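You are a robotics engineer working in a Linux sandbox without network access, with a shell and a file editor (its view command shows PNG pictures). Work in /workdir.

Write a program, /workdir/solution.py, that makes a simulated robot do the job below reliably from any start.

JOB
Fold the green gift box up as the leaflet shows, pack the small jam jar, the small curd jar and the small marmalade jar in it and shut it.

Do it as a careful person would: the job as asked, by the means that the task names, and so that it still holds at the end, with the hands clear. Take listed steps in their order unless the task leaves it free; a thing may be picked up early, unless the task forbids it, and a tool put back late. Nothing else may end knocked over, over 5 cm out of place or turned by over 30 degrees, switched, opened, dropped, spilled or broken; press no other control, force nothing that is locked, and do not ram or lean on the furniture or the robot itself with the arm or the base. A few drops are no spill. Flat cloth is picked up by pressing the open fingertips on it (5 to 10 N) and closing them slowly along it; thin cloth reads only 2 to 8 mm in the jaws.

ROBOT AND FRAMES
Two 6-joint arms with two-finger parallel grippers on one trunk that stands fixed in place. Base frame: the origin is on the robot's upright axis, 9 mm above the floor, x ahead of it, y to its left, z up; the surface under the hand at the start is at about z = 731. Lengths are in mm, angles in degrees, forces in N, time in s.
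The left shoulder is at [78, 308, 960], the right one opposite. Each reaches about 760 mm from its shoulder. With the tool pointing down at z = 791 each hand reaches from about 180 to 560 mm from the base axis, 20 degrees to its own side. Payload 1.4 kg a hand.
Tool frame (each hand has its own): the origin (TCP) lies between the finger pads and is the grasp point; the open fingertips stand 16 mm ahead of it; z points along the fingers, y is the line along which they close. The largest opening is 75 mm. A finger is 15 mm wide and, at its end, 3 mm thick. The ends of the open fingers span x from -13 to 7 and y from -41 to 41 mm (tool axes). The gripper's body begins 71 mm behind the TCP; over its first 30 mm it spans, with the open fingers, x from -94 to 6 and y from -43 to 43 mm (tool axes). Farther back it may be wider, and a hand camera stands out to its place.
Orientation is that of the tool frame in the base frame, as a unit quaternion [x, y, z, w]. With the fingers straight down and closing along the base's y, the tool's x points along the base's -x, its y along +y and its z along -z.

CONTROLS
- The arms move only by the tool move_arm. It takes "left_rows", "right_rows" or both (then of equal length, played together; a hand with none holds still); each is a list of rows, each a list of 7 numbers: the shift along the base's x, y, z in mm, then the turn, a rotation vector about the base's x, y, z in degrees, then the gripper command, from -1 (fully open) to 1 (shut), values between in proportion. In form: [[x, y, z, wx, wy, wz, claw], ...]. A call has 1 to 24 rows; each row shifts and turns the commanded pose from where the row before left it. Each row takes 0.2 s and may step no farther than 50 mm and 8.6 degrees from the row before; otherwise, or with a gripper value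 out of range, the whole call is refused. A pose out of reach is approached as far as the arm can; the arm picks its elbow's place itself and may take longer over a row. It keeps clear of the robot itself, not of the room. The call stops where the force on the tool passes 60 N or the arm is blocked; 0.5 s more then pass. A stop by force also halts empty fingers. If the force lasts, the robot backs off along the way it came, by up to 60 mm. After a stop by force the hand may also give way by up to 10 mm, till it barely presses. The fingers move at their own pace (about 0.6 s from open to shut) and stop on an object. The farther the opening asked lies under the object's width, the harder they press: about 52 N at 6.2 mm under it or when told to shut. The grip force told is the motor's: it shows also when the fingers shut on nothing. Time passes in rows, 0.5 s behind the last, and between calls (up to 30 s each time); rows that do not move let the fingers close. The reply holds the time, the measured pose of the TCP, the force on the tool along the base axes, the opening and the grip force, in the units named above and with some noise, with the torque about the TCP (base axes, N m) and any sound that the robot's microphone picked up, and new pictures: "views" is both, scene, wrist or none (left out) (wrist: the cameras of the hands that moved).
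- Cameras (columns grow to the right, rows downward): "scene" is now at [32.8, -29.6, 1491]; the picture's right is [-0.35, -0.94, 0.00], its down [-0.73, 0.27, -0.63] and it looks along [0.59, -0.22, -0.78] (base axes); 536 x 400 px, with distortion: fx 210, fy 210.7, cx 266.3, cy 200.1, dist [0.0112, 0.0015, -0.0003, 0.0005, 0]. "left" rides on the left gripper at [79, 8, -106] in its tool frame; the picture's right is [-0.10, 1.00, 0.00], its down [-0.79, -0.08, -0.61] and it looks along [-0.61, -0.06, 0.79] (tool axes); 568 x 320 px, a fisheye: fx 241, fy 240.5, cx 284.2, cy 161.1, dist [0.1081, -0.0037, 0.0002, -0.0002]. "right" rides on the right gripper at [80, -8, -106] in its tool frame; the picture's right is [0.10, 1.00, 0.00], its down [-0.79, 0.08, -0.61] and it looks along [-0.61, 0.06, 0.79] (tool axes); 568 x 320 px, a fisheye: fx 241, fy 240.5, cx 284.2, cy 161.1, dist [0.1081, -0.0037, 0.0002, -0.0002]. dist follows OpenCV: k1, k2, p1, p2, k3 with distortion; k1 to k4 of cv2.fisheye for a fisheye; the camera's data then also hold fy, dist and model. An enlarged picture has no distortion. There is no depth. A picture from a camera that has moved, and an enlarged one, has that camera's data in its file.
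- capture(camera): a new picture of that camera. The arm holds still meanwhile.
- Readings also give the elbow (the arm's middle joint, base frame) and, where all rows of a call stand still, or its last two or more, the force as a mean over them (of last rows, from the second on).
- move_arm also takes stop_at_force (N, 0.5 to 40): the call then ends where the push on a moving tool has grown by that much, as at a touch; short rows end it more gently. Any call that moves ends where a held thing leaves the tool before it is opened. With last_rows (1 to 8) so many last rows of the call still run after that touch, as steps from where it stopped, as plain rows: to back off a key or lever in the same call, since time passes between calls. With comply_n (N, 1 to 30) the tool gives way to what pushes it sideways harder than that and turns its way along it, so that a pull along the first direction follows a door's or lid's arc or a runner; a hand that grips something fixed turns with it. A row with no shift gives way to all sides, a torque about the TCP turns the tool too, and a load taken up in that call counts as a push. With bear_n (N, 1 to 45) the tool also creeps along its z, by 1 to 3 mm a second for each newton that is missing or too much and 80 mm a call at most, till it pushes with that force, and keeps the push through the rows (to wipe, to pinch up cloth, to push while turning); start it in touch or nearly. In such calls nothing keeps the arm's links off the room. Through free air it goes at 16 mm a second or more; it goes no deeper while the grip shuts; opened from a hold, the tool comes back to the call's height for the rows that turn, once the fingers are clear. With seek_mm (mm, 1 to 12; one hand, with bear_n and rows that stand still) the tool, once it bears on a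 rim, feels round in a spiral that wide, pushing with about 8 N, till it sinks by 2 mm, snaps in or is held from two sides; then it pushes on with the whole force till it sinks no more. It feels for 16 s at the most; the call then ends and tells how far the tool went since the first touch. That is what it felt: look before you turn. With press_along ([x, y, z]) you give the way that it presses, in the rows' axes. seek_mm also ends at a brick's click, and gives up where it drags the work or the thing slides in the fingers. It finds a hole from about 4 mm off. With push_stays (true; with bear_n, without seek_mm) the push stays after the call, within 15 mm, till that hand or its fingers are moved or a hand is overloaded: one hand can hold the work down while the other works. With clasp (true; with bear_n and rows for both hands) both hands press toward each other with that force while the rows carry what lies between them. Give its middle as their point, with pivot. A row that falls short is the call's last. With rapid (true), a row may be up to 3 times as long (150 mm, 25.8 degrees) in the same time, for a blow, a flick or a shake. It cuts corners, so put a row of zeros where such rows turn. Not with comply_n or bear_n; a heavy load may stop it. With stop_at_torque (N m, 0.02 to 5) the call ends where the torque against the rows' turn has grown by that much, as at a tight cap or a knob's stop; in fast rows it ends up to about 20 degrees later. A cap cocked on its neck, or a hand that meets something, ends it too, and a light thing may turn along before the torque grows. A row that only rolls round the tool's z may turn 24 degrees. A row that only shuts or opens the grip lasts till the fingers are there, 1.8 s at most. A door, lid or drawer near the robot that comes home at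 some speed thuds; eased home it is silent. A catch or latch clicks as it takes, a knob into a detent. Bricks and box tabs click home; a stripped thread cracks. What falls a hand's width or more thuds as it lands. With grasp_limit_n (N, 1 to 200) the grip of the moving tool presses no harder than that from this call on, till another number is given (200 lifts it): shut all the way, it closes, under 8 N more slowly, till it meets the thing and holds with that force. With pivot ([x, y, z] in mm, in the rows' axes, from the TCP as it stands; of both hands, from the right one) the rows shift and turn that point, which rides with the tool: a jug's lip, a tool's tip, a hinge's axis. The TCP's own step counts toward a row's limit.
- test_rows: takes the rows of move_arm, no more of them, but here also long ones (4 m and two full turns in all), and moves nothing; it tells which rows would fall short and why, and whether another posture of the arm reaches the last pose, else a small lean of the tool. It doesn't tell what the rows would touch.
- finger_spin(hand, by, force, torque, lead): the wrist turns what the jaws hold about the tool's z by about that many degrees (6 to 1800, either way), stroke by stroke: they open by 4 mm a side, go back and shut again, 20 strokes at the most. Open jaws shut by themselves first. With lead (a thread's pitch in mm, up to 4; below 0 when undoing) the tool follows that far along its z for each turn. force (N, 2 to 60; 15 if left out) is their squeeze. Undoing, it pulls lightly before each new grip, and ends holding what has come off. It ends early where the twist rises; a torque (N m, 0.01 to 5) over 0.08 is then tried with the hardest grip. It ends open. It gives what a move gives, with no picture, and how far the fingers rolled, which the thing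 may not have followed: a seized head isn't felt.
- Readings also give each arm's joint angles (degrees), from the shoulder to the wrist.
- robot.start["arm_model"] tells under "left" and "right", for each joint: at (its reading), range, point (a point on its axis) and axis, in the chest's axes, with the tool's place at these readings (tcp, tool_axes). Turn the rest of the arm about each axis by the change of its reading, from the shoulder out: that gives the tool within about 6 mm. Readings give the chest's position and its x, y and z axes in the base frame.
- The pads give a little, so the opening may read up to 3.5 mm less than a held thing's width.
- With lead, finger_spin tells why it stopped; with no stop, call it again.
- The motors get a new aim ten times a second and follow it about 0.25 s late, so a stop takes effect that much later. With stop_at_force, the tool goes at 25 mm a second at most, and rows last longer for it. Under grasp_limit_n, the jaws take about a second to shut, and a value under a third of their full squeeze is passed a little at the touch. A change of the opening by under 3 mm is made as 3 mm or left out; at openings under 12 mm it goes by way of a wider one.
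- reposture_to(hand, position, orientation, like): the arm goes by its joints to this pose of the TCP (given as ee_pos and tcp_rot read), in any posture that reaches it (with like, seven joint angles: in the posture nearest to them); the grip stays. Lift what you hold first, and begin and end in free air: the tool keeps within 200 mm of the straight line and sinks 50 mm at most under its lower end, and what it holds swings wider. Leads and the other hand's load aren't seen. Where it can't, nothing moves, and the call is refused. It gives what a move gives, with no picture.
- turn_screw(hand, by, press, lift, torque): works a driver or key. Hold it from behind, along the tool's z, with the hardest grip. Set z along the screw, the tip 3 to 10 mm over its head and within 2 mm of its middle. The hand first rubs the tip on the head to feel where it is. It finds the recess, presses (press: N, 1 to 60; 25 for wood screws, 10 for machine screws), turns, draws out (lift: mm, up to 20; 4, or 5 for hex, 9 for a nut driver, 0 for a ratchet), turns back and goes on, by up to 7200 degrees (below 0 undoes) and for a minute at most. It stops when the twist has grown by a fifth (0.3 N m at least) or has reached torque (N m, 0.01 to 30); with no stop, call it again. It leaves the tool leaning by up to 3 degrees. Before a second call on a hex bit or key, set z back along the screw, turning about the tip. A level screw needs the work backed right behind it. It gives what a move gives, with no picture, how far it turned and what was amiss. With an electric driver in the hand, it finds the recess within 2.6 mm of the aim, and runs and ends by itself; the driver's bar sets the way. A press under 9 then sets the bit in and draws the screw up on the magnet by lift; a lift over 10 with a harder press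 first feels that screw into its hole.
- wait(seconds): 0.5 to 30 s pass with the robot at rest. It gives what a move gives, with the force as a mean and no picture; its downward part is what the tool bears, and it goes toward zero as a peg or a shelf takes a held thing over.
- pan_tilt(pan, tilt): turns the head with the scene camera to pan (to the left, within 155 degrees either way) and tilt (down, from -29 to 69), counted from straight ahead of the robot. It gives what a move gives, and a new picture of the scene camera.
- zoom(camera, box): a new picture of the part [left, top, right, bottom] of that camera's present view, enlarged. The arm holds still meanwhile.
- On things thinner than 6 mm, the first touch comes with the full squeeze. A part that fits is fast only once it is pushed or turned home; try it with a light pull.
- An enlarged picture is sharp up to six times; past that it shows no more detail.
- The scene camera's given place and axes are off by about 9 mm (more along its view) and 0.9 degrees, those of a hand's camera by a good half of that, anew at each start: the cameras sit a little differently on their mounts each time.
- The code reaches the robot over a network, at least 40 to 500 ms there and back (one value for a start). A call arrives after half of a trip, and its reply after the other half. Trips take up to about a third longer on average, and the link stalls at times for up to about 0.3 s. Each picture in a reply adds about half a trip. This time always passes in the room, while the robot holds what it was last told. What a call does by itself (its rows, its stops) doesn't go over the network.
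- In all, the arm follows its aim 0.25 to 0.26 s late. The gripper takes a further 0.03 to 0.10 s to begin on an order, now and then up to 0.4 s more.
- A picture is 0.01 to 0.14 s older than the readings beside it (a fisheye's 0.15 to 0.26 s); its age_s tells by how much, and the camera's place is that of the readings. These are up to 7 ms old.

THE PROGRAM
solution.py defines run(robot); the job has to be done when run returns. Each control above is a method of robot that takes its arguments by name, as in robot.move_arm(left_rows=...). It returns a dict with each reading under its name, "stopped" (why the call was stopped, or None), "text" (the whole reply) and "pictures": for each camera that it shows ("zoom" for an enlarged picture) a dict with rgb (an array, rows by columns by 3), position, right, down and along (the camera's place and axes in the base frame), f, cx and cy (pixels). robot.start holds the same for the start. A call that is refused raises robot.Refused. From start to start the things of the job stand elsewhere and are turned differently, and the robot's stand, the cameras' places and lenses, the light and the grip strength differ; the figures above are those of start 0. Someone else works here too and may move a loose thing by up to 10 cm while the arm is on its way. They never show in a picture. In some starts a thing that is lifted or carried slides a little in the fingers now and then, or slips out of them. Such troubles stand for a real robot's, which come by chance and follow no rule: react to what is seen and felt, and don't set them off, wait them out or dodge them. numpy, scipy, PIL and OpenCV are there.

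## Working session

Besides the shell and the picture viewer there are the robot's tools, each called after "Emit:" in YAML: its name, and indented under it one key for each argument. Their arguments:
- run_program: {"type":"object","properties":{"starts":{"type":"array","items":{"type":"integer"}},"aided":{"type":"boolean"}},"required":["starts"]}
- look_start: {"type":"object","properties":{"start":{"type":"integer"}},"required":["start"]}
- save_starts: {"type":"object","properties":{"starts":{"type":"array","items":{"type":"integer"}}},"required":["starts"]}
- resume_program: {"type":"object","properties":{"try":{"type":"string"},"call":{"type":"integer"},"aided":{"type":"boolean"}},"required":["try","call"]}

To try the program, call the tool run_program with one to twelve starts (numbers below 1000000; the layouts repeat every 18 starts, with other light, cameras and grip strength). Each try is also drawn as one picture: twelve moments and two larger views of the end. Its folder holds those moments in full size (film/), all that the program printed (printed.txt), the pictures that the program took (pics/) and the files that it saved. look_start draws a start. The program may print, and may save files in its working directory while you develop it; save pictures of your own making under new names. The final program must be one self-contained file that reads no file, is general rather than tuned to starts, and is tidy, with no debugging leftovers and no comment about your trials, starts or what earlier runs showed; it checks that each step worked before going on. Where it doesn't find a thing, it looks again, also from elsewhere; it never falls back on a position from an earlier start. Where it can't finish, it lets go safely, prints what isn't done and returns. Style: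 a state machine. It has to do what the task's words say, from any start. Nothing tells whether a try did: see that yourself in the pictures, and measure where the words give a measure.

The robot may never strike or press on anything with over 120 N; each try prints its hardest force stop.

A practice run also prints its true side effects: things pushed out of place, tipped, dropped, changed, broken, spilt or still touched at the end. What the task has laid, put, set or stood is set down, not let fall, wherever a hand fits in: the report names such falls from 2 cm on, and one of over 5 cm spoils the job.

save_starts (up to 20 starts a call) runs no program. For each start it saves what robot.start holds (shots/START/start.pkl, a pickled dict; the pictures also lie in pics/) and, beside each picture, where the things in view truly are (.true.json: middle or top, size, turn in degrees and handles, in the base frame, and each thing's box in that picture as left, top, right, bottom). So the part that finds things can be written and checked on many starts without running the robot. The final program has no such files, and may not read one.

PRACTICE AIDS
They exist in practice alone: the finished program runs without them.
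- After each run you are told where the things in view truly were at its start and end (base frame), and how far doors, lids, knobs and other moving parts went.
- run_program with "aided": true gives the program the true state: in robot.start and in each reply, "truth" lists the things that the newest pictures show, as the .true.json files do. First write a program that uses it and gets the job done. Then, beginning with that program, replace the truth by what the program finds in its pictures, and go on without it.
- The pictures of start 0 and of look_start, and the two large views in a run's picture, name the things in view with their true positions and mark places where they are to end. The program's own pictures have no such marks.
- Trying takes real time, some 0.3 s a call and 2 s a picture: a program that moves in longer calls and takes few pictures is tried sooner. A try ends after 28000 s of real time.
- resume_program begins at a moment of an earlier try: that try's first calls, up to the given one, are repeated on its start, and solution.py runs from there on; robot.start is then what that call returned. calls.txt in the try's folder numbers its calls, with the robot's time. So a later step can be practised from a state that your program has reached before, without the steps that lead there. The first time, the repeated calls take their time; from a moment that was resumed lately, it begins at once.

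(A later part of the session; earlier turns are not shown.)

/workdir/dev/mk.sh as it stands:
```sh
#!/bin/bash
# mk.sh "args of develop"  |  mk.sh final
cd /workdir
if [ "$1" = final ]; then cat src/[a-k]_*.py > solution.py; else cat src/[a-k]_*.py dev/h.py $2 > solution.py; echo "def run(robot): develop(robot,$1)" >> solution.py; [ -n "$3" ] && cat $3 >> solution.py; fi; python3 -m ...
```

```bash
cd /workdir && cat src/g_plan.py; sed -n 1,45p runs/160_start110/log.txt | cut -c1-160 | tail -34
```

```text
# ---------------------------------------------------------------- where to work

class Plan(NamedTuple):
    """The long walls are raised with the lid toward the right; then the box is turned to face the robot."""
    sideways: np.ndarray
    facing: np.ndarray


FLAT_CORNERS = np.concatenate(box_outlines({}))
BALANCE = vec(0, 55, 0)  # the flat blank's centre of mass
# Points of the box frame that need the table under them, and the room that the hands need.
SIDEWAYS_SUPPORT = at_height(both_halves([(60, -150), (75, -50), (75, 50), (50, 300)]), 0)
FACING_SUPPORT = at_height(both_halves([(93, -65), (93, 50)]), 0)
SIDEWAYS_LANE = at_height([(30, -190), (30, 435), (-80, 435), (-110, -190)], 0)
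SIDEWAYS_ROOM = at_height(both_halves([(80, -190), (235, -50), (235, 50), (110, 420)]), 0)
FACING_ROOM = at_height(both_halves([(120, -130), (345, -80), (345, 70), (295, 115), (120, 240)]), 0)


def offset(place, other):
    """Distance and turn from one place of the box to another."""
    return np.linalg.norm((other - place)[:2, 3]), abs(wrap(heading(other) - heading(place)))


def blank_path(table, first, last):
    """Places through which the flat blank can slide without touching the leaflet."""
    distance, angle = offset(first, last)
    path = [first]
    for share in np.linspace(0, 1, math.ceil(max(distance / 25, angle / 6)) + 1)[1:]:
        place = between(first, last, share)
        while table.leaflet_gap(carry(place, FLAT_CORNERS)).min() < 12:
            place = shifted(place, *(-3 * table.frame[:3, 0]))
        path.append(place)
    return path


def make_plan(table, blank):
    def best_place(wish, support, room):
        def place(change):
            return frame((*(wish[:2] + change[:2]), blank[2, 3]), turn((wish[2] + change[2]) * Z))

        def cost(change):
            lacking = (max(0, -table.margin(carry(place(change), support)).min())
                       + max(0, -table.leaflet_gap(carry(place(change), room)).min()))
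            return np.sum((change / (30, 25, 4)) ** 2) + 2 * lacking

        changes = itertools.product(range(-40, 91, 10), range(-45, 46, 15), range(-9, 10, 3))
        return place(min(map(np.array, changes), key=cost))

    return Plan(best_place(vec(395, 0, -175), SIDEWAYS_SUPPORT, SIDEWAYS_ROOM),
                best_place(vec(420, 0, -90), FACING_SUPPORT, FACING_ROOM))


def work_area(table, blank, plan):
    """The outline of all that the blank and the hands sweep."""
    points = [carry(place, FLAT_CORNERS) for place in blank_path(table, blank, plan.sideways)]
    points += [carry(between(plan.sideways, plan.facing, share), FACING_ROOM * (0.75 + 0.25 * share))
               for share in (0, 0.5, 1)] + [carry(plan.sideways, SIDEWAYS_LANE)]
    return list(map(hull, points))


def hull(points):
    return cv2.convexHull(points[:, :2].astype(np.float32))


def gap_to(area, point):
    return -max(cv2.pointPolygonTest(part, (float(point[0]), float(point[1])), True) for part in area)


# ---------------------------------------------------------------- sliding the flat blank
# Two fingertips glide on the table in opposite corners of the blank's outline and take it along.
# A corner is given as the place where a finger lands and the place where it then sits.

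FRONT_CORNER, BACK_CORNER = vec((152, -67), (142, -57)), vec((152, 67), (142, 57))
WING_CORNER, FLAP_CORNER = vec((130, 123), (106, 118)), vec((93, 219), (82, 211))
NOTCH = vec((0, -123), (0, -108))
CORNER_PAIRS = [(a * (side, 1), b * (-side, 1)) for side in (1, -1) for pair in (
    (FRONT_CORNER, BACK_CORNER), (FRONT_CORNER, WING_CORNER), (FRONT_CORNER, FLAP_CORNER),
    (WING_CORNER, WING_CORNER), (NOTCH, WING_CORNER), (NOTCH, FLAP_CORNER)) for a, b in (pair, pair[::-1])]


def gliding(hand, place, spot):
    tip = carry(place, (*spot, 0))
    toe, reach = outward(hand, tip)
    lean = max(0, reach - 465) / 4.3 - np.clip((290 - tip[0]) / 1.7, 0, 40)
    return leaning(hand, tip + 6 * abs(sin(lean)) * Z, lean, -toe)


class Style(NamedTuple):
    """How far gliding fingers may lean, sink and pull out of a corner, and how much that has to gain."""
    lean: float
    wedge: float
    pull: float
    price: float


STYLES = Style(17, 0.42, 0.2, 0), Style(27, 0.5, 0.2, 12), Style(27, 0.5, 1, 30), Style(38, 0.7, 0.2, 35)


def can_glide(table, pair, first, last, style):
    """Whether the fingers get the blank from place to place.

    One that is pushed ahead of its wrist would wedge, and the notch doesn't keep the other one in its corner.
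    """
    tips, notched = [], any(spot[0] == 0 for spot, _ in pair)
    for hand, (spot, _) in zip(HANDS, pair):
        pose = gliding(hand, last, spot)
        tips.append(pose[:3, 3])
        if (joint_margin(hand, pose) < 4 or pose[2, 2] > -cos(style.lean) or pose[0, 3] < 245
                or table.margin(tips[-1]) < 20 or table.leaflet_gap(carry(pose, HAND_CORNERS)).min() < 10):
            return False
        levers = tip_levers(hand, joints_for(hand, pose))[0]
        sinking, step = (levers[:, 2] / STIFFNESS) @ levers, carry(last, (*spot, 0)) - carry(first, (*spot, 0))
        length = np.linalg.norm(step)
        if (sinking @ step > sinking[2] * (style.wedge * length + 1)
                or notched and np.sign(spot[0]) * step @ last[:3, 0] > style.pull * length + 1):
            return False
    return tips[0][1] - tips[1][1] > 215


class Slide(NamedTuple):
    remaining: float
    corners: dict
    path: list


def remoteness(place, target):
    return math.hypot(*vec(*offset(place, target)) * (1, 4))


def possible_slides(table, blank, target, style):
    """For the straight way, and for ways that pass nearer to the robot, the slide that gets farthest."""
    least_margin = min(45, table.margin(carry(blank, BALANCE)) - 1)
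    for detour in (0, 25, 60, 120):
        path, slides = blank_path(table, blank, shifted(target, -detour, 0, 0)), []
        for pair in CORNER_PAIRS:
            for count, (first, last) in enumerate(zip([blank] + path, path), 1):
                if table.margin(carry(last, BALANCE)) < least_margin or not can_glide(table, pair, first, last, style):
                    break
                slides.append(Slide(remoteness(last, target), dict(zip(HANDS, pair)), path[:count]))
        if slides:
            yield min(slides, key=lambda slide: slide.remaining)


def best_slide(table, blank, target):
    """The slide that promises most together with the next one; None if none gets nearer."""
    best, least = None, math.inf
    for style in STYLES:
        for slide in possible_slides(table, blank, target, style) if least > style.price else ():
            if slide.remaining < remoteness(blank, target) - 8:
                after = [following.remaining for following in possible_slides(table, slide.path[-1], target, style)]
                prospect = min(after + [slide.remaining]) + 0.2 * slide.remaining + style.price
                if prospect < least:
                    best, least = slide, prospect
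    return best


def spanned_by(a, b):
    """The frame on the table midway between two points, with x along them."""
    return frame((*(a + b) / 2, 0), turn(math.degrees(math.atan2(*(b - a)[::-1])) * Z))


def slide_blank(rig, corners, path):
    def pose(hand, place, seated):
        return inverse(rig.box) @ gliding(hand, place, corners[hand][seated])

    rig.travel({hand: Goal(up(pose(hand, rig.box, 0), 70), 0) for hand in HANDS})
    for hand in HANDS:
        rig.look(hand)
    require(offset(rig.box, path[0])[0] < 30, "the blank has moved")
    path[0] = rig.box
    rig.move({hand: [up(pose(hand, rig.box, 0), 12)] for hand in HANDS})
    rig.settle(*HANDS, tolerance=3)
    rig.move({hand: [Goal(pose(hand, rig.box, 0), push=-3 * Z)] for hand in HANDS}, speed=40)

    floor, drag = {hand: -rig.lag(hand)[2] for hand in HANDS}, dict.fromkeys(HANDS, 2.0)

    def glide(place, ways):
        """Each finger learns from its lag how hard the table drags at it."""
        goals = {}
        for hand, way in ways.items():
            seated = pose(hand, place, 1)
            inward = unit((seated - pose(hand, place, 0))[:3, 3]) + unit((pose(OTHER[hand], place, 1) - seated)[:3, 3])
            down = 2.8 - 0.8 * (rig.box[0, :3] @ way)
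            goals[hand] = [Goal(up(seated, floor[hand]), push=drag[hand] * way + 0.75 * inward - down * Z)]
        rig.move(goals, speed=60)
        for hand, way in ways.items():
            drag[hand] = np.clip(drag[hand] + 0.09 * rig.lag(hand) @ way, 0.2, 7)

    def held_place():
        tips = spanned_by(*(rig.pose(hand)[:2, 3] for hand in HANDS))
        return rig.box @ tips @ inverse(spanned_by(*(corners[hand][1] for hand in HANDS)))

    places = path[:1] + [between(a, b, share) for a, b in zip(path, path[1:]) for share in (0.5, 1)]
    for count, place in enumerate(places, 1):
        steps = {hand: (pose(hand, place, 1) - rig.goal[hand].pose)[:3, 3] * (1, 1, 0) for hand in HANDS}
        ways = {hand: step / max(3, np.linalg.norm(step)) for hand, step in steps.items()}
        for _ in range(4):
            glide(place, ways)
            if max(rig.lag(hand) @ ways[hand] for hand in HANDS) < (4 if place is places[-1] else 10):
                break
        if count % 4 == 0 and place is not places[-1]:
            seen = rig.glance("left", place=held_place())
            require(remoteness(seen, held_place()) < 45, "a finger has lost its corner")
    place = held_place()
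    rig.move({hand: [rig.pose(hand), up(rig.pose(hand), 15), up(rig.pose(hand), 80)] for hand in HANDS})
    rig.expect_box(10, 4, place)
    for hand in HANDS:
        rig.look(hand)


def place_blank(job):
    rig, target = job.rig, job.plan.sideways
    for _ in range(6):
        slide = remoteness(rig.box, target) > 22 and best_slide(job.table, rig.box, target)
        if not slide:
            break
        slide_blank(rig, slide.corners, slide.path)
    require(remoteness(rig.box, target) < 50, "the blank doesn't slide to its place")
   16 m take_jar R[100 231  52] lag[-1  0  0] F[ 0  0 -1] w75.1
   17 m take_jar R[ 99 230  17] lag[0 1 1] F[ 0  0 -1] w75.1
   18 m take_jar R[100 229  15] lag[0 2 3] F[0 0 0] w42.4
   19 m move_jar R[143 276  36] lag[-3  4  6] F[0 0 1] w42.4
   20 m set_down R[144 275  14] lag[-4  4  4] F[ 0  0 -3] w42.4
   21 m set_down R[141 278  77] lag[-1  1  0] F[ 0 -1  1] w53.5
   22 m jars_on_table L[-363 -553  240] lag[-1  0  0] F[0 0 0] w75.1 R[315   9 240] lag[-2  1  0] F[0 0 0] w53.5
   26 m take_jar L[-266 -172   77] lag[-1  0  0] F[ 0  1 -1] w75.1
   28 m take_jar L[-265 -177   51] lag[-4  2  2] F[ 0  1 -2] w75.1
   29 m take_jar L[-269 -175   52] lag[0 0 1] F[ 0  1 -1] w75.1
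   30 m take_jar L[-270 -177   17] lag[1 2 1] F[ 0  1 -1] w75.1
   31 m take_jar L[-270 -178   15] lag[1 4 2] F[ 0  0 -1] w42.1
  ! 32 stopped in row 9 (left hand): the held thing left the tool; the commanded pose is now the measured one
   33 m move_jar L[-498 -142   79] lag[ 3 -1 -1] F[ 0  0 -1] w0.0
   34 m set_down L[-493 -151    8] lag[-3  8 10] F[-1  1 -2] w0.0
!! Trying to stand the jars aside: the left hand holds no jar.
   35 m release L[-493 -153    7] lag[0 2 1] F[ 0  0 -1] w0.0
   36 m release L[-493 -154    7] lag[0 2 1] F[ 0  0 -1] w14.0
   37 m release L[-480 -171   52] lag[2 0 0] F[0 0 1] w14.0
   38 m release L[-480 -172  123] lag[ 2  2 -1] F[0 0 1] w14.0
   39 m release R[315   9 240] lag[0 0 0] F[0 0 0] w53.5
   40 m release R[315   8 240] lag[-1  1  0] F[0 0 0] w67.5
   41 m release R[316   9 291] lag[-2  0 -1] F[0 0 2] w67.5
   41 m release R[316   9 291] lag[-2  0 69] F[0 0 2] w67.5
STATE 41 RECOVER box 446 -197 -129 
   42 m search_box L[-364 -556  242] lag[ 1  2 -2] F[ 0  0 -1] w14.0 R[314  10 240] lag[0 0 0] F[ 0  0 -1] w67.5
  44 look search_box s #3 525/537 err[-3.   4.4] -0.8
STATE 44 CLEAR box 446 -197 -129  jam[556, 102, 752] cur[540, 192, 752] mar[571, -486, 752]
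  plan [395.   0.] -175 [420.   0.] -90 table 275 -14 [-670.  580.] [ 478. -147.  257.]
   45 m jars_on_table L[-364 -553  242] lag[ 1  0 -2] F[ 0  0 -1] w14.0 R[315  10 240] lag[-1  0  0] F[0 0 0] w67.5
   49 m take_jar L[-362 -169   79] lag[ 1 -3 -2] F[ 0  1 -1] w75.1
   51 m take_jar L[-362 -175   53] lag[0 0 0] F[ 0  1 -2] w75.1
   52 m take_jar L[-362 -174   17] lag[ 0 -1  0] F[ 0  0 -1] w75.1
   53 m take_jar L[-361 -175   15] lag[0 0 3] F[0 0 0] w42.4
```

```bash
cd /workdir && dev/mk.sh "" && grep -n "range(-36" solution.py
```

```text
742:    for tint, least in itertools.product(range(-36, 69, 8), (0.2, 0.33, 0.46)):
```

Emit:
run_program:
  starts: [101,105,117,118,119,120,121,122,59,76,97,77]
  aided: true

```text
start 101: the program ran to its end; ended at 1614 s after 736 calls; force stops 0; side effects: none; picture: runs/161_start101/film.png
truly, at the start (base frame, mm): green gift box middle [405.0, 220.0, 733.0], turned 92.0 degrees; small jam jar middle [177.0, 507.0, 751.0], turned -39.0 degrees; green gift box inside top [401.0, 220.0, 734.0], turned 92.0 degrees; small curd jar middle [273.0, 519.0, 751.0], turned 24.0 degrees; small marmalade jar middle [306.0, 60.0, 751.0], turned -60.0 degrees; green gift box left lid wing middle [244.0, 110.0, 733.0], turned to 0.0 degrees (shut 90.0, open 0.0); green gift box left back ear middle [327.0, 105.0, 733.0], turned to 0.0 degrees (shut 90.0, open 0.0); green gift box left inner wall middle [411.0, 26.0, 733.0], turned to -0.0 degrees (shut 90.0, open 0.0); green gift box left wall top middle [410.0, 60.0, 733.0], turned to -0.0 degrees (shut 90.0, open 0.0); green gift box left outer wall middle [409.0, 95.0, 733.0], turned to -0.0 degrees (shut 90.0, open 0.0); green gift box right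 lid wing middle [238.0, 320.0, 733.0], turned to 0.0 degrees (shut 90.0, open 0.0); green gift box lid middle [241.0, 215.0, 733.0], turned to -0.0 degrees (shut 90.0, open 0.0); green gift box back wall middle [322.0, 218.0, 733.0], turned to -0.0 degrees (shut 90.0, open 0.0); green gift box right back ear middle [321.0, 330.0, 733.0], turned to 0.0 degrees (shut 90.0, open 0.0); green gift box tuck flap middle [163.0, 213.0, 733.0], turned to -0.0 degrees (shut 90.0, open 0.0); green gift box left front ear middle [490.0, 110.0, 733.0], turned to -0.0 degrees (shut 90.0, open 0.0)
truly, at the end (base frame, mm): green gift box middle [427.0, -2.0, 733.0], turned -86.0 degrees; small jam jar middle [421.0, -10.0, 754.0], turned 174.0 degrees; green gift box inside top [431.0, -2.0, 734.0], turned -86.0 degrees; small marmalade jar middle [429.0, 45.0, 754.0], turned -95.0 degrees; green gift box right wall top middle [434.0, -92.0, 796.0], turned to 93.8 degrees (shut 90.0, open 0.0); green gift box left wall top middle [421.0, 88.0, 796.0], turned to 93.3 degrees (shut 90.0, open 0.0); green gift box right front ear middle [404.0, -94.0, 763.0], turned to 89.4 degrees (shut 90.0, open 0.0); green gift box left front ear middle [392.0, 86.0, 763.0], turned to 89.4 degrees (shut 90.0, open 0.0); green gift box right outer wall middle [434.0, -95.0, 765.0], turned to 89.6 degrees (shut 90.0, open 0.0); green gift box left outer wall middle [421.0, 91.0, 765.0], turned to 89.6 degrees (shut 90.0, open 0.0); green gift box right inner wall middle [433.0, -88.0, 765.0], turned to 85.6 degrees (shut 90.0, open 0.0); green gift box right lid wing middle [435.0, -84.0, 771.0], turned to 89.0 degrees (shut 90.0, open 0.0); green gift box left inner wall middle [422.0, 84.0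, 765.0], turned to 86.1 degrees (shut 90.0, open 0.0)
truly, parts that move: green gift box left lid wing turns from 90 (shut) to 0 (open) degrees: 0 at the start, -1.4 to 149 on the way, 89 at the end; green gift box left back ear turns from 90 (shut) to 0 (open) degrees: 0 at the start, -75.3 to 155.6 on the way, 89.4 at the end; green gift box left inner wall turns from 90 (shut) to 0 (open) degrees: -0 at the start, -0 to 111.1 on the way, 86.1 at the end; green gift box left wall top turns from 90 (shut) to 0 (open) degrees: -0 at the start, -0 to 98.6 on the way, 93.3 at the end; green gift box left outer wall turns from 90 (shut) to 0 (open) degrees: -0 at the start, -0 to 90.4 on the way, 89.6 at the end; green gift box right lid wing turns from 90 (shut) to 0 (open) degrees: 0 at the start, 0 to 150 on the way, 89 at the end; green gift box lid turns from 90 (shut) to 0 (open) degrees: -0 at the start, -72.5 to 91.5 on the way, 91.5 at the end; green gift box back wall turns from 90 (shut) to 0 (open) degrees: -0 at the start, -0.1 to 160.5 on the way, 91.2 at the end
Trying to lift the blank's edges off the table: the front panel stands at 10 degrees.
Trying to lower the lid with its wings inside: the lid panel stands at 36 degrees.

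start 105: the program ran to its end; ended at 1004 s after 510 calls; force stops 0; side effects: none; picture: runs/161_start105/film.png
truly, at the start (base frame, mm): green gift box middle [447.0, 20.0, 744.0], turned -137.0 degrees; small jam jar middle [277.0, 358.0, 763.0], turned 53.0 degrees; green gift box inside top [450.0, 17.0, 746.0], turned -137.0 degrees; small curd jar middle [466.0, 349.0, 763.0], turned 54.0 degrees; small marmalade jar middle [543.0, -266.0, 763.0], turned -79.0 degrees; green gift box front wall middle [391.0, 81.0, 744.0], turned to 0.0 degrees (shut 90.0, open 0.0); green gift box left front ear middle [474.0, 156.0, 744.0], turned to -0.0 degrees (shut 90.0, open 0.0); green gift box right front ear middle [309.0, 4.0, 744.0], turned to -0.0 degrees (shut 90.0, open 0.0); green gift box left outer wall middle [539.0, 105.0, 744.0], turned to -0.0 degrees (shut 90.0, open 0.0); green gift box left wall top middle [565.0, 129.0, 744.0], turned to -0.0 degrees (shut 90.0, open 0.0); green gift box left inner wall middle [590.0, 152.0, 744.0], turned to -0.0 degrees (shut 90.0, open 0.0); green gift box right outer wall middle [356.0, -65.0, 744.0], turned to -0.0 degrees (shut 90.0, open 0.0); green gift box right wall top middle [330.0, -88.0, 744.0], turned to -0.0 degrees (shut 90.0, open 0.0); green gift box back wall middle [504.0, -41.0, 744.0], turned to -0.0 degrees (shut 90.0, open 0.0); green gift box left back ear middle [585.0, 37.0, 744.0], turned to 0.0 degrees (shut 90.0, open 0.0); green gift box right lid wing middle [482.0, -172.0, 744.0], turned to 0.0 degrees (shut 90.0, open 0.0)
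truly, at the end (base frame, mm): green gift box middle [388.0, -12.0, 744.0], turned -91.0 degrees; small jam jar middle [380.0, -13.0, 766.0], turned -54.0 degrees; green gift box inside top [392.0, -12.0, 746.0], turned -91.0 degrees; small curd jar middle [391.0, 39.0, 766.0], turned -33.0 degrees; small marmalade jar middle [391.0, -59.0, 766.0], turned 6.0 degrees; green gift box right wall top middle [387.0, -102.0, 807.0], turned to 93.9 degrees (shut 90.0, open 0.0); green gift box right front ear middle [358.0, -101.0, 774.0], turned to 89.4 degrees (shut 90.0, open 0.0); green gift box right outer wall middle [387.0, -105.0, 776.0], turned to 89.6 degrees (shut 90.0, open 0.0); green gift box right inner wall middle [387.0, -98.0, 776.0], turned to 85.5 degrees (shut 90.0, open 0.0); green gift box right lid wing middle [389.0, -94.0, 782.0], turned to 89.0 degrees (shut 90.0, open 0.0); green gift box left wall top middle [390.0, 79.0, 807.0], turned to 94.1 degrees (shut 90.0, open 0.0); green gift box left front ear middle [361.0, 79.0, 774.0], turned to 89.4 degrees (shut 90.0, open 0.0); green gift box left outer wall middle [390.0, 82.0, 776.0], turned to 89.6 degrees (shut 90.0, open 0.0)
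truly, parts that move: green gift box front wall turns from 90 (shut) to 0 (open) degrees: 0 at the start, 0 to 161.1 on the way, 89.2 at the end; green gift box left front ear turns from 90 (shut) to 0 (open) degrees: -0 at the start, -77.3 to 171.9 on the way, 89.4 at the end; green gift box right front ear turns from 90 (shut) to 0 (open) degrees: -0 at the start, -77.3 to 172 on the way, 89.4 at the end; green gift box left outer wall turns from 90 (shut) to 0 (open) degrees: -0 at the start, -0 to 90.4 on the way, 89.6 at the end; green gift box left wall top turns from 90 (shut) to 0 (open) degrees: -0 at the start, -0 to 98.6 on the way, 94.1 at the end; green gift box left inner wall turns from 90 (shut) to 0 (open) degrees: -0 at the start, -0 to 99.9 on the way, 85.2 at the end; green gift box right outer wall turns from 90 (shut) to 0 (open) degrees: -0 at the start, -0 to 90.4 on the way, 89.6 at the end; green gift box right wall top turns from 90 (shut) to 0 (open) degrees: -0 at the start, -0 to 94 on the way, 93.9 at the end
Trying to stand the jars aside: the left hand holds no jar.
Trying to pack the jars: the left hand holds no jar.

start 117: the program ran to its end; ended at 993 s after 487 calls; force stops 0; side effects: none; picture: runs/161_start117/film.png
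truly, at the start (base frame, mm): green gift box middle [476.0, -100.0, 748.0], turned -149.0 degrees; small jam jar middle [593.0, 214.0, 766.0], turned -138.0 degrees; green gift box inside top [478.0, -104.0, 749.0], turned -149.0 degrees; small curd jar middle [416.0, 123.0, 766.0], turned -156.0 degrees; small marmalade jar middle [462.0, -362.0, 766.0], turned 13.0 degrees; green gift box right wall top middle [339.0, -183.0, 748.0], turned to -0.0 degrees (shut 90.0, open 0.0); green gift box right inner wall middle [310.0, -200.0, 748.0], turned to -0.0 degrees (shut 90.0, open 0.0); green gift box right outer wall middle [369.0, -165.0, 748.0], turned to -0.0 degrees (shut 90.0, open 0.0); green gift box right back ear middle [421.0, -228.0, 748.0], turned to 0.0 degrees (shut 90.0, open 0.0); green gift box right front ear middle [337.0, -88.0, 748.0], turned to -0.0 degrees (shut 90.0, open 0.0); green gift box front wall middle [433.0, -29.0, 748.0], turned to 0.0 degrees (shut 90.0, open 0.0); green gift box right lid wing middle [471.0, -295.0, 748.0], turned to 0.0 degrees (shut 90.0, open 0.0); green gift box back wall middle [519.0, -171.0, 748.0], turned to -0.0 degrees (shut 90.0, open 0.0); green gift box left front ear middle [530.0, 28.0, 748.0], turned to -0.0 degrees (shut 90.0, open 0.0); green gift box lid middle [561.0, -241.0, 748.0], turned to -0.0 degrees (shut 90.0, open 0.0); green gift box tuck flap middle [601.0, -308.0, 748.0], turned to -0.0 degrees (shut 90.0, open 0.0)
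truly, at the end (base frame, mm): green gift box middle [401.0, -4.0, 748.0], turned -91.0 degrees; small jam jar middle [398.0, -6.0, 769.0], turned 140.0 degrees; green gift box inside top [405.0, -4.0, 749.0], turned -91.0 degrees; small curd jar middle [415.0, 46.0, 769.0], turned 139.0 degrees; green gift box right wall top middle [398.0, -94.0, 811.0], turned to 93.4 degrees (shut 90.0, open 0.0); green gift box left wall top middle [403.0, 86.0, 811.0], turned to 92.7 degrees (shut 90.0, open 0.0); green gift box right front ear middle [369.0, -93.0, 778.0], turned to 89.4 degrees (shut 90.0, open 0.0); green gift box left front ear middle [374.0, 87.0, 778.0], turned to 89.4 degrees (shut 90.0, open 0.0); green gift box right outer wall middle [398.0, -97.0, 780.0], turned to 89.6 degrees (shut 90.0, open 0.0); green gift box left outer wall middle [403.0, 90.0, 780.0], turned to 89.6 degrees (shut 90.0, open 0.0); green gift box right inner wall middle [398.0, -90.0, 780.0], turned to 85.9 degrees (shut 90.0, open 0.0); green gift box right lid wing middle [400.0, -86.0, 786.0], turned to 89.0 degrees (shut 90.0, open 0.0); green gift box left inner wall middle [403.0, 83.0, 780.0], turned to 86.6 degrees (shut 90.0, open 0.0); green gift box left lid wing middle [404.0, 79.0, 786.0], turned to 89.0 degrees (shut 90.0, open 0.0)
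truly, parts that move: green gift box right wall top turns from 90 (shut) to 0 (open) degrees: -0 at the start, -0 to 99.1 on the way, 93.4 at the end; green gift box right inner wall turns from 90 (shut) to 0 (open) degrees: -0 at the start, -0 to 111.9 on the way, 85.9 at the end; green gift box right outer wall turns from 90 (shut) to 0 (open) degrees: -0 at the start, -0.1 to 90.4 on the way, 89.6 at the end; green gift box right back ear turns from 90 (shut) to 0 (open) degrees: 0 at the start, -77.3 to 172 on the way, 89.5 at the end; green gift box right front ear turns from 90 (shut) to 0 (open) degrees: -0 at the start, -76.4 to 172 on the way, 89.4 at the end; green gift box front wall turns from 90 (shut) to 0 (open) degrees: 0 at the start, 0 to 161 on the way, 89.2 at the end; green gift box right lid wing turns from 90 (shut) to 0 (open) degrees: 0 at the start, 0 to 146.8 on the way, 89 at the end; green gift box back wall turns from 90 (shut) to 0 (open) degrees: -0 at the start, -0.2 to 161.3 on the way, 91.2 at the end

start 118: the program ran to its end; ended at 1072 s after 588 calls; force stops 0; side effects: none; picture: runs/161_start118/film.png
truly, at the start (base frame, mm): green gift box middle [378.0, 13.0, 750.0], turned -66.0 degrees; small jam jar middle [547.0, 221.0, 768.0], turned -179.0 degrees; green gift box inside top [381.0, 14.0, 751.0], turned -66.0 degrees; small curd jar middle [448.0, 307.0, 768.0], turned 30.0 degrees; small marmalade jar middle [609.0, -188.0, 768.0], turned 60.0 degrees; green gift box front wall middle [302.0, -22.0, 750.0], turned to 0.0 degrees (shut 90.0, open 0.0); green gift box right front ear middle [350.0, -124.0, 750.0], turned to -0.0 degrees (shut 90.0, open 0.0); green gift box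 left front ear middle [257.0, 81.0, 750.0], turned to -0.0 degrees (shut 90.0, open 0.0); green gift box right outer wall middle [429.0, -101.0, 750.0], turned to -0.0 degrees (shut 90.0, open 0.0); green gift box right wall top middle [444.0, -133.0, 750.0], turned to -0.0 degrees (shut 90.0, open 0.0); green gift box right inner wall middle [458.0, -164.0, 750.0], turned to -0.0 degrees (shut 90.0, open 0.0); green gift box left outer wall middle [326.0, 126.0, 750.0], turned to -0.0 degrees (shut 90.0, open 0.0); green gift box back wall middle [454.0, 47.0, 750.0], turned to -0.0 degrees (shut 90.0, open 0.0); green gift box right back ear middle [498.0, -56.0, 750.0], turned to 0.0 degrees (shut 90.0, open 0.0); green gift box left wall top middle [312.0, 158.0, 750.0], turned to -0.0 degrees (shut 90.0, open 0.0); green gift box left inner wall middle [298.0, 189.0, 750.0], turned to -0.0 degrees (shut 90.0, open 0.0)
truly, at the end (base frame, mm): green gift box middle [395.0, -4.0, 750.0], turned -92.0 degrees; small jam jar middle [395.0, -6.0, 771.0], turned 101.0 degrees; green gift box inside top [399.0, -4.0, 751.0], turned -92.0 degrees; small curd jar middle [408.0, 47.0, 771.0], turned -61.0 degrees; green gift box right wall top middle [393.0, -94.0, 812.0], turned to 93.8 degrees (shut 90.0, open 0.0); green gift box left wall top middle [398.0, 86.0, 812.0], turned to 93.0 degrees (shut 90.0, open 0.0); green gift box right front ear middle [364.0, -93.0, 780.0], turned to 89.4 degrees (shut 90.0, open 0.0); green gift box left front ear middle [368.0, 87.0, 780.0], turned to 89.4 degrees (shut 90.0, open 0.0); green gift box right outer wall middle [393.0, -98.0, 781.0], turned to 89.6 degrees (shut 90.0, open 0.0); green gift box right inner wall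 middle [393.0, -91.0, 782.0], turned to 85.6 degrees (shut 90.0, open 0.0); green gift box left outer wall middle [398.0, 89.0, 781.0], turned to 89.6 degrees (shut 90.0, open 0.0); green gift box right lid wing middle [395.0, -87.0, 787.0], turned to 89.0 degrees (shut 90.0, open 0.0); green gift box left inner wall middle [398.0, 82.0, 782.0], turned to 86.4 degrees (shut 90.0, open 0.0); green gift box left lid wing middle [399.0, 78.0, 787.0], turned to 89.0 degrees (shut 90.0, open 0.0)
truly, parts that move: green gift box front wall turns from 90 (shut) to 0 (open) degrees: 0 at the start, 0 to 160.9 on the way, 89.2 at the end; green gift box right front ear turns from 90 (shut) to 0 (open) degrees: -0 at the start, -76.5 to 172 on the way, 89.4 at the end; green gift box left front ear turns from 90 (shut) to 0 (open) degrees: -0 at the start, -76.5 to 171.9 on the way, 89.4 at the end; green gift box right outer wall turns from 90 (shut) to 0 (open) degrees: -0 at the start, -0 to 90.4 on the way, 89.6 at the end; green gift box right wall top turns from 90 (shut) to 0 (open) degrees: -0 at the start, -0 to 95.3 on the way, 93.8 at the end; green gift box right inner wall turns from 90 (shut) to 0 (open) degrees: -0 at the start, -0 to 112 on the way, 85.6 at the end; green gift box left outer wall turns from 90 (shut) to 0 (open) degrees: -0 at the start, -0 to 90.5 on the way, 89.6 at the end; green gift box back wall turns from 90 (shut) to 0 (open) degrees: -0 at the start, -0 to 160.7 on the way, 91.2 at the end
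Trying to pack the jars: the right hand holds no jar.

start 119: the program ran to its end; ended at 1152 s after 523 calls; force stops 0; side effects: none; picture: runs/161_start119/film.png
truly, at the start (base frame, mm): green gift box middle [405.0, 220.0, 733.0], turned 92.0 degrees; small jam jar middle [177.0, 507.0, 751.0], turned -39.0 degrees; green gift box inside top [401.0, 220.0, 734.0], turned 92.0 degrees; small curd jar middle [273.0, 519.0, 751.0], turned 24.0 degrees; small marmalade jar middle [306.0, 60.0, 751.0], turned -60.0 degrees; green gift box left lid wing middle [244.0, 110.0, 733.0], turned to 0.0 degrees (shut 90.0, open 0.0); green gift box left back ear middle [327.0, 105.0, 733.0], turned to 0.0 degrees (shut 90.0, open 0.0); green gift box right back ear middle [321.0, 330.0, 733.0], turned to 0.0 degrees (shut 90.0, open 0.0); green gift box left inner wall middle [411.0, 26.0, 733.0], turned to -0.0 degrees (shut 90.0, open 0.0); green gift box right wall top middle [401.0, 380.0, 733.0], turned to -0.0 degrees (shut 90.0, open 0.0); green gift box right inner wall middle [400.0, 414.0, 733.0], turned to -0.0 degrees (shut 90.0, open 0.0); green gift box right outer wall middle [402.0, 345.0, 733.0], turned to -0.0 degrees (shut 90.0, open 0.0); green gift box left wall top middle [410.0, 60.0, 733.0], turned to -0.0 degrees (shut 90.0, open 0.0); green gift box right lid wing middle [238.0, 320.0, 733.0], turned to 0.0 degrees (shut 90.0, open 0.0); green gift box left outer wall middle [409.0, 95.0, 733.0], turned to -0.0 degrees (shut 90.0, open 0.0); green gift box back wall middle [322.0, 218.0, 733.0], turned to -0.0 degrees (shut 90.0, open 0.0)
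truly, at the end (base frame, mm): green gift box middle [368.0, -35.0, 733.0], turned -89.0 degrees; small jam jar middle [366.0, 15.0, 754.0], turned 170.0 degrees; green gift box inside top [372.0, -35.0, 734.0], turned -89.0 degrees; small marmalade jar middle [356.0, -36.0, 754.0], turned -104.0 degrees; green gift box right wall top middle [369.0, -125.0, 796.0], turned to 93.3 degrees (shut 90.0, open 0.0); green gift box right front ear middle [340.0, -125.0, 763.0], turned to 89.4 degrees (shut 90.0, open 0.0); green gift box right outer wall middle [369.0, -128.0, 765.0], turned to 89.6 degrees (shut 90.0, open 0.0); green gift box right inner wall middle [369.0, -121.0, 765.0], turned to 86.0 degrees (shut 90.0, open 0.0); green gift box right lid wing middle [371.0, -117.0, 771.0], turned to 89.0 degrees (shut 90.0, open 0.0); green gift box left wall top middle [366.0, 56.0, 796.0], turned to 94.0 degrees (shut 90.0, open 0.0); green gift box left front ear middle [337.0, 55.0, 763.0], turned to 89.4 degrees (shut 90.0, open 0.0)
truly, parts that move: green gift box left lid wing turns from 90 (shut) to 0 (open) degrees: 0 at the start, -1.5 to 145.9 on the way, 89 at the end; green gift box left back ear turns from 90 (shut) to 0 (open) degrees: 0 at the start, -43.1 to 156.5 on the way, 89.5 at the end; green gift box right back ear turns from 90 (shut) to 0 (open) degrees: 0 at the start, -43.1 to 169.7 on the way, 89.5 at the end; green gift box left inner wall turns from 90 (shut) to 0 (open) degrees: -0 at the start, -0 to 111.5 on the way, 85.4 at the end; green gift box right wall top turns from 90 (shut) to 0 (open) degrees: -0 at the start, -0 to 98.6 on the way, 93.3 at the end; green gift box right inner wall turns from 90 (shut) to 0 (open) degrees: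 -0 at the start, -0 to 111.1 on the way, 86 at the end; green gift box right outer wall turns from 90 (shut) to 0 (open) degrees: -0 at the start, -0 to 90.4 on the way, 89.6 at the end; green gift box left wall top turns from 90 (shut) to 0 (open) degrees: -0 at the start, -0 to 98.6 on the way, 94 at the end

start 120: the program ran to its end; ended at 1065 s after 558 calls; force stops 0; side effects: none; picture: runs/161_start120/film.png
truly, at the start (base frame, mm): green gift box middle [408.0, 139.0, 745.0], turned -102.0 degrees; small jam jar middle [386.0, 398.0, 763.0], turned 126.0 degrees; green gift box inside top [412.0, 138.0, 746.0], turned -102.0 degrees; small curd jar middle [572.0, 314.0, 763.0], turned 104.0 degrees; small marmalade jar middle [629.0, -123.0, 763.0], turned 110.0 degrees; green gift box right front ear middle [304.0, 46.0, 745.0], turned to -0.0 degrees (shut 90.0, open 0.0); green gift box left front ear middle [352.0, 266.0, 745.0], turned to -0.0 degrees (shut 90.0, open 0.0); green gift box right inner wall middle [367.0, -51.0, 745.0], turned to -0.0 degrees (shut 90.0, open 0.0); green gift box right wall top middle [374.0, -18.0, 745.0], turned to -0.0 degrees (shut 90.0, open 0.0); green gift box right outer wall middle [381.0, 16.0, 745.0], turned to -0.0 degrees (shut 90.0, open 0.0); green gift box front wall middle [327.0, 156.0, 745.0], turned to 0.0 degrees (shut 90.0, open 0.0); green gift box left outer wall middle [434.0, 261.0, 745.0], turned to -0.0 degrees (shut 90.0, open 0.0); green gift box left wall top middle [441.0, 295.0, 745.0], turned to -0.0 degrees (shut 90.0, open 0.0); green gift box left inner wall middle [448.0, 328.0, 745.0], turned to -0.0 degrees (shut 90.0, open 0.0); green gift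 box right back ear middle [464.0, 11.0, 745.0], turned to 0.0 degrees (shut 90.0, open 0.0); green gift box left back ear middle [511.0, 232.0, 745.0], turned to 0.0 degrees (shut 90.0, open 0.0)
truly, at the end (base frame, mm): green gift box middle [407.0, 0.0, 745.0], turned -88.0 degrees; small jam jar middle [412.0, 52.0, 766.0], turned 20.0 degrees; green gift box inside top [411.0, 0.0, 746.0], turned -88.0 degrees; small curd jar middle [398.0, 3.0, 766.0], turned 12.0 degrees; green gift box left wall top middle [405.0, 90.0, 808.0], turned to 93.5 degrees (shut 90.0, open 0.0); green gift box right wall top middle [410.0, -90.0, 807.0], turned to 93.8 degrees (shut 90.0, open 0.0); green gift box left front ear middle [376.0, 89.0, 775.0], turned to 89.4 degrees (shut 90.0, open 0.0); green gift box right front ear middle [380.0, -91.0, 775.0], turned to 89.4 degrees (shut 90.0, open 0.0); green gift box left outer wall middle [405.0, 94.0, 776.0], turned to 89.6 degrees (shut 90.0, open 0.0); green gift box right outer wall middle [410.0, -93.0, 776.0], turned to 89.6 degrees (shut 90.0, open 0.0); green gift box left inner wall middle [405.0, 86.0, 777.0], turned to 85.9 degrees (shut 90.0, open 0.0)
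truly, parts that move: green gift box right front ear turns from 90 (shut) to 0 (open) degrees: -0 at the start, -75.5 to 172 on the way, 89.4 at the end; green gift box left front ear turns from 90 (shut) to 0 (open) degrees: -0 at the start, -75.5 to 172 on the way, 89.4 at the end; green gift box right inner wall turns from 90 (shut) to 0 (open) degrees: -0 at the start, -0 to 109.8 on the way, 85.6 at the end; green gift box right wall top turns from 90 (shut) to 0 (open) degrees: -0 at the start, -0.1 to 98.5 on the way, 93.8 at the end; green gift box right outer wall turns from 90 (shut) to 0 (open) degrees: -0 at the start, -0.2 to 90.4 on the way, 89.6 at the end; green gift box front wall turns from 90 (shut) to 0 (open) degrees: 0 at the start, 0 to 161.1 on the way, 89.2 at the end; green gift box left outer wall turns from 90 (shut) to 0 (open) degrees: -0 at the start, -0 to 90.5 on the way, 89.6 at the end; green gift box left wall top turns from 90 (shut) to 0 (open) degrees: -0 at the start, -0 to 93.7 on the way, 93.5 at the end
Trying to pack the jars: the right hand holds no jar.

start 121: the program ran to its end; ended at 1025 s after 462 calls; force stops 0; side effects: none; picture: runs/161_start121/film.png
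truly, at the start (base frame, mm): green gift box middle [363.0, 27.0, 743.0], turned -177.0 degrees; small jam jar middle [570.0, 295.0, 762.0], turned 24.0 degrees; green gift box inside top [363.0, 23.0, 745.0], turned -177.0 degrees; small curd jar middle [475.0, 206.0, 762.0], turned -15.0 degrees; small marmalade jar middle [351.0, -322.0, 762.0], turned -1.0 degrees; green gift box right back ear middle [254.0, -60.0, 743.0], turned to 0.0 degrees (shut 90.0, open 0.0); green gift box right lid wing middle [266.0, -142.0, 743.0], turned to 0.0 degrees (shut 90.0, open 0.0); green gift box right outer wall middle [238.0, 21.0, 743.0], turned to -0.0 degrees (shut 90.0, open 0.0); green gift box back wall middle [367.0, -56.0, 743.0], turned to -0.0 degrees (shut 90.0, open 0.0); green gift box right wall top middle [203.0, 20.0, 743.0], turned to -0.0 degrees (shut 90.0, open 0.0); green gift box lid middle [371.0, -137.0, 743.0], turned to -0.0 degrees (shut 90.0, open 0.0); green gift box right inner wall middle [169.0, 18.0, 743.0], turned to -0.0 degrees (shut 90.0, open 0.0); green gift box right front ear middle [247.0, 103.0, 743.0], turned to -0.0 degrees (shut 90.0, open 0.0); green gift box tuck flap middle [374.0, -215.0, 743.0], turned to -0.0 degrees (shut 90.0, open 0.0); green gift box front wall middle [359.0, 110.0, 743.0], turned to 0.0 degrees (shut 90.0, open 0.0); green gift box left back ear middle [479.0, -49.0, 743.0], turned to 0.0 degrees (shut 90.0, open 0.0)
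truly, at the end (base frame, mm): green gift box middle [393.0, 1.0, 743.0], turned -91.0 degrees; small jam jar middle [387.0, 7.0, 765.0], turned -65.0 degrees; green gift box inside top [397.0, 1.0, 745.0], turned -91.0 degrees; small curd jar middle [397.0, 52.0, 765.0], turned -91.0 degrees; green gift box right wall top middle [392.0, -89.0, 806.0], turned to 93.5 degrees (shut 90.0, open 0.0); green gift box left wall top middle [395.0, 91.0, 806.0], turned to 91.5 degrees (shut 90.0, open 0.0); green gift box left front ear middle [365.0, 92.0, 774.0], turned to 89.4 degrees (shut 90.0, open 0.0); green gift box right front ear middle [362.0, -89.0, 774.0], turned to 89.4 degrees (shut 90.0, open 0.0); green gift box right outer wall middle [392.0, -93.0, 775.0], turned to 89.6 degrees (shut 90.0, open 0.0); green gift box left outer wall middle [395.0, 95.0, 775.0], turned to 89.6 degrees (shut 90.0, open 0.0); green gift box right inner wall middle [392.0, -85.0, 775.0], turned to 85.9 degrees (shut 90.0, open 0.0); green gift box left inner wall middle [395.0, 87.0, 775.0], turned to 87.8 degrees (shut 90.0, open 0.0); green gift box right lid wing middle [393.0, -81.0, 781.0], turned to 89.0 degrees (shut 90.0, open 0.0); green gift box left lid wing middle [396.0, 83.0, 781.0], turned to 89.0 degrees (shut 90.0, open 0.0)
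truly, parts that move: green gift box right back ear turns from 90 (shut) to 0 (open) degrees: 0 at the start, -47.7 to 171.7 on the way, 89.5 at the end; green gift box right lid wing turns from 90 (shut) to 0 (open) degrees: 0 at the start, 0 to 146 on the way, 89 at the end; green gift box right outer wall turns from 90 (shut) to 0 (open) degrees: -0 at the start, -0 to 90.4 on the way, 89.6 at the end; green gift box back wall turns from 90 (shut) to 0 (open) degrees: -0 at the start, -0 to 153 on the way, 91.2 at the end; green gift box right wall top turns from 90 (shut) to 0 (open) degrees: -0 at the start, -0 to 93.9 on the way, 93.5 at the end; green gift box lid turns from 90 (shut) to 0 (open) degrees: -0 at the start, -61.8 to 91.5 on the way, 91.5 at the end; green gift box right inner wall turns from 90 (shut) to 0 (open) degrees: -0 at the start, -0 to 111.1 on the way, 85.9 at the end; green gift box right front ear turns from 90 (shut) to 0 (open) degrees: -0 at the start, -44.6 to 172 on the way, 89.4 at the end

start 122: the program ran to its end; ended at 1012 s after 528 calls; force stops 0; side effects: none; picture: runs/161_start122/film.png
truly, at the start (base frame, mm): green gift box middle [444.0, 165.0, 741.0], turned -86.0 degrees; small jam jar middle [482.0, 490.0, 760.0], turned 6.0 degrees; green gift box inside top [448.0, 165.0, 743.0], turned -86.0 degrees; small curd jar middle [364.0, 499.0, 760.0], turned 153.0 degrees; small marmalade jar middle [537.0, -152.0, 760.0], turned 155.0 degrees; green gift box right front ear middle [370.0, 47.0, 741.0], turned to -0.0 degrees (shut 90.0, open 0.0); green gift box front wall middle [361.0, 159.0, 741.0], turned to 0.0 degrees (shut 90.0, open 0.0); green gift box right outer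 wall middle [452.0, 40.0, 741.0], turned to -0.0 degrees (shut 90.0, open 0.0); green gift box right wall top middle [454.0, 5.0, 741.0], turned to -0.0 degrees (shut 90.0, open 0.0); green gift box right inner wall middle [456.0, -29.0, 741.0], turned to -0.0 degrees (shut 90.0, open 0.0); green gift box left front ear middle [355.0, 272.0, 741.0], turned to -0.0 degrees (shut 90.0, open 0.0); green gift box right back ear middle [532.0, 57.0, 741.0], turned to 0.0 degrees (shut 90.0, open 0.0); green gift box back wall middle [527.0, 170.0, 741.0], turned to -0.0 degrees (shut 90.0, open 0.0); green gift box left outer wall middle [435.0, 289.0, 741.0], turned to -0.0 degrees (shut 90.0, open 0.0); green gift box left wall top middle [433.0, 324.0, 741.0], turned to -0.0 degrees (shut 90.0, open 0.0); green gift box right lid wing middle [614.0, 70.0, 741.0], turned to 0.0 degrees (shut 90.0, open 0.0)
truly, at the end (base frame, mm): green gift box middle [393.0, -11.0, 741.0], turned -94.0 degrees; small jam jar middle [387.0, -11.0, 763.0], turned -112.0 degrees; green gift box inside top [397.0, -11.0, 743.0], turned -94.0 degrees; small curd jar middle [406.0, 40.0, 763.0], turned 27.0 degrees; small marmalade jar middle [400.0, -62.0, 763.0], turned -136.0 degrees; green gift box right wall top middle [386.0, -101.0, 804.0], turned to 94.1 degrees (shut 90.0, open 0.0); green gift box right front ear middle [357.0, -99.0, 772.0], turned to 89.4 degrees (shut 90.0, open 0.0); green gift box right outer wall middle [386.0, -104.0, 773.0], turned to 89.6 degrees (shut 90.0, open 0.0); green gift box right inner wall middle [387.0, -97.0, 773.0], turned to 85.2 degrees (shut 90.0, open 0.0); green gift box right lid wing middle [388.0, -93.0, 779.0], turned to 89.0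 degrees (shut 90.0, open 0.0); green gift box left wall top middle [399.0, 79.0, 804.0], turned to 94.5 degrees (shut 90.0, open 0.0); green gift box left front ear middle [370.0, 81.0, 772.0], turned to 89.4 degrees (shut 90.0, open 0.0); green gift box left outer wall middle [399.0, 82.0, 773.0], turned to 89.6 degrees (shut 90.0, open 0.0)
truly, parts that move: green gift box right front ear turns from 90 (shut) to 0 (open) degrees: -0 at the start, -76.9 to 172 on the way, 89.4 at the end; green gift box front wall turns from 90 (shut) to 0 (open) degrees: 0 at the start, 0 to 160.9 on the way, 89.2 at the end; green gift box right outer wall turns from 90 (shut) to 0 (open) degrees: -0 at the start, -0.2 to 90.4 on the way, 89.6 at the end; green gift box right wall top turns from 90 (shut) to 0 (open) degrees: -0 at the start, -0 to 98.6 on the way, 94.1 at the end; green gift box right inner wall turns from 90 (shut) to 0 (open) degrees: -0 at the start, -0 to 99.9 on the way, 85.2 at the end; green gift box left front ear turns from 90 (shut) to 0 (open) degrees: -0 at the start, -76.9 to 172 on the way, 89.4 at the end; green gift box right back ear turns from 90 (shut) to 0 (open) degrees: 0 at the start, -78.1 to 171.1 on the way, 89.5 at the end; green gift box back wall turns from 90 (shut) to 0 (open) degrees: -0 at the start, -0 to 161.4 on the way, 91.2 at the end

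start 59: the program ran to its end; ended at 913 s after 487 calls; force stops 0; side effects: none; picture: runs/161_start59/film.png
truly, at the start (base frame, mm): green gift box middle [425.0, 128.0, 737.0], turned 39.0 degrees; small jam jar middle [357.0, 434.0, 755.0], turned 6.0 degrees; green gift box inside top [422.0, 131.0, 738.0], turned 39.0 degrees; small curd jar middle [539.0, 411.0, 755.0], turned 66.0 degrees; small marmalade jar middle [448.0, -106.0, 755.0], turned -112.0 degrees; green gift box left inner wall middle [274.0, 7.0, 737.0], turned to -0.0 degrees (shut 90.0, open 0.0); green gift box left wall top middle [300.0, 28.0, 737.0], turned to -0.0 degrees (shut 90.0, open 0.0); green gift box left outer wall middle [327.0, 50.0, 737.0], turned to -0.0 degrees (shut 90.0, open 0.0); green gift box left front ear middle [388.0, -6.0, 737.0], turned to -0.0 degrees (shut 90.0, open 0.0); green gift box lid middle [321.0, 256.0, 737.0], turned to -0.0 degrees (shut 90.0, open 0.0); green gift box right lid wing middle [403.0, 322.0, 737.0], turned to 0.0 degrees (shut 90.0, open 0.0); green gift box tuck flap middle [273.0, 317.0, 737.0], turned to -0.0 degrees (shut 90.0, open 0.0); green gift box left back ear middle [286.0, 121.0, 737.0], turned to 0.0 degrees (shut 90.0, open 0.0); green gift box back wall middle [372.0, 193.0, 737.0], turned to -0.0 degrees (shut 90.0, open 0.0); green gift box right back ear middle [461.0, 262.0, 737.0], turned to 0.0 degrees (shut 90.0, open 0.0); green gift box left lid wing middle [240.0, 190.0, 737.0], turned to 0.0 degrees (shut 90.0, open 0.0)
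truly, at the end (base frame, mm): green gift box middle [410.0, -69.0, 773.0], turned -96.0 degrees; small jam jar middle [357.0, 434.0, 755.0], turned 6.0 degrees; small curd jar middle [539.0, 411.0, 755.0], turned 66.0 degrees; small marmalade jar middle [626.0, -274.0, 755.0], turned -137.0 degrees; green gift box right inner wall middle [432.0, -248.0, 813.0], turned to 0.8 degrees (shut 90.0, open 0.0); green gift box right wall top middle [421.0, -219.0, 799.0], turned to 0.7 degrees (shut 90.0, open 0.0); green gift box right front ear middle [401.0, -159.0, 820.0], turned to 88.8 degrees (shut 90.0, open 0.0); green gift box right outer wall middle [410.0, -189.0, 786.0], turned to 33.9 degrees (shut 90.0, open 0.0); green gift box right back ear middle [455.0, -165.0, 769.0], turned to 86.4 degrees (shut 90.0, open 0.0)
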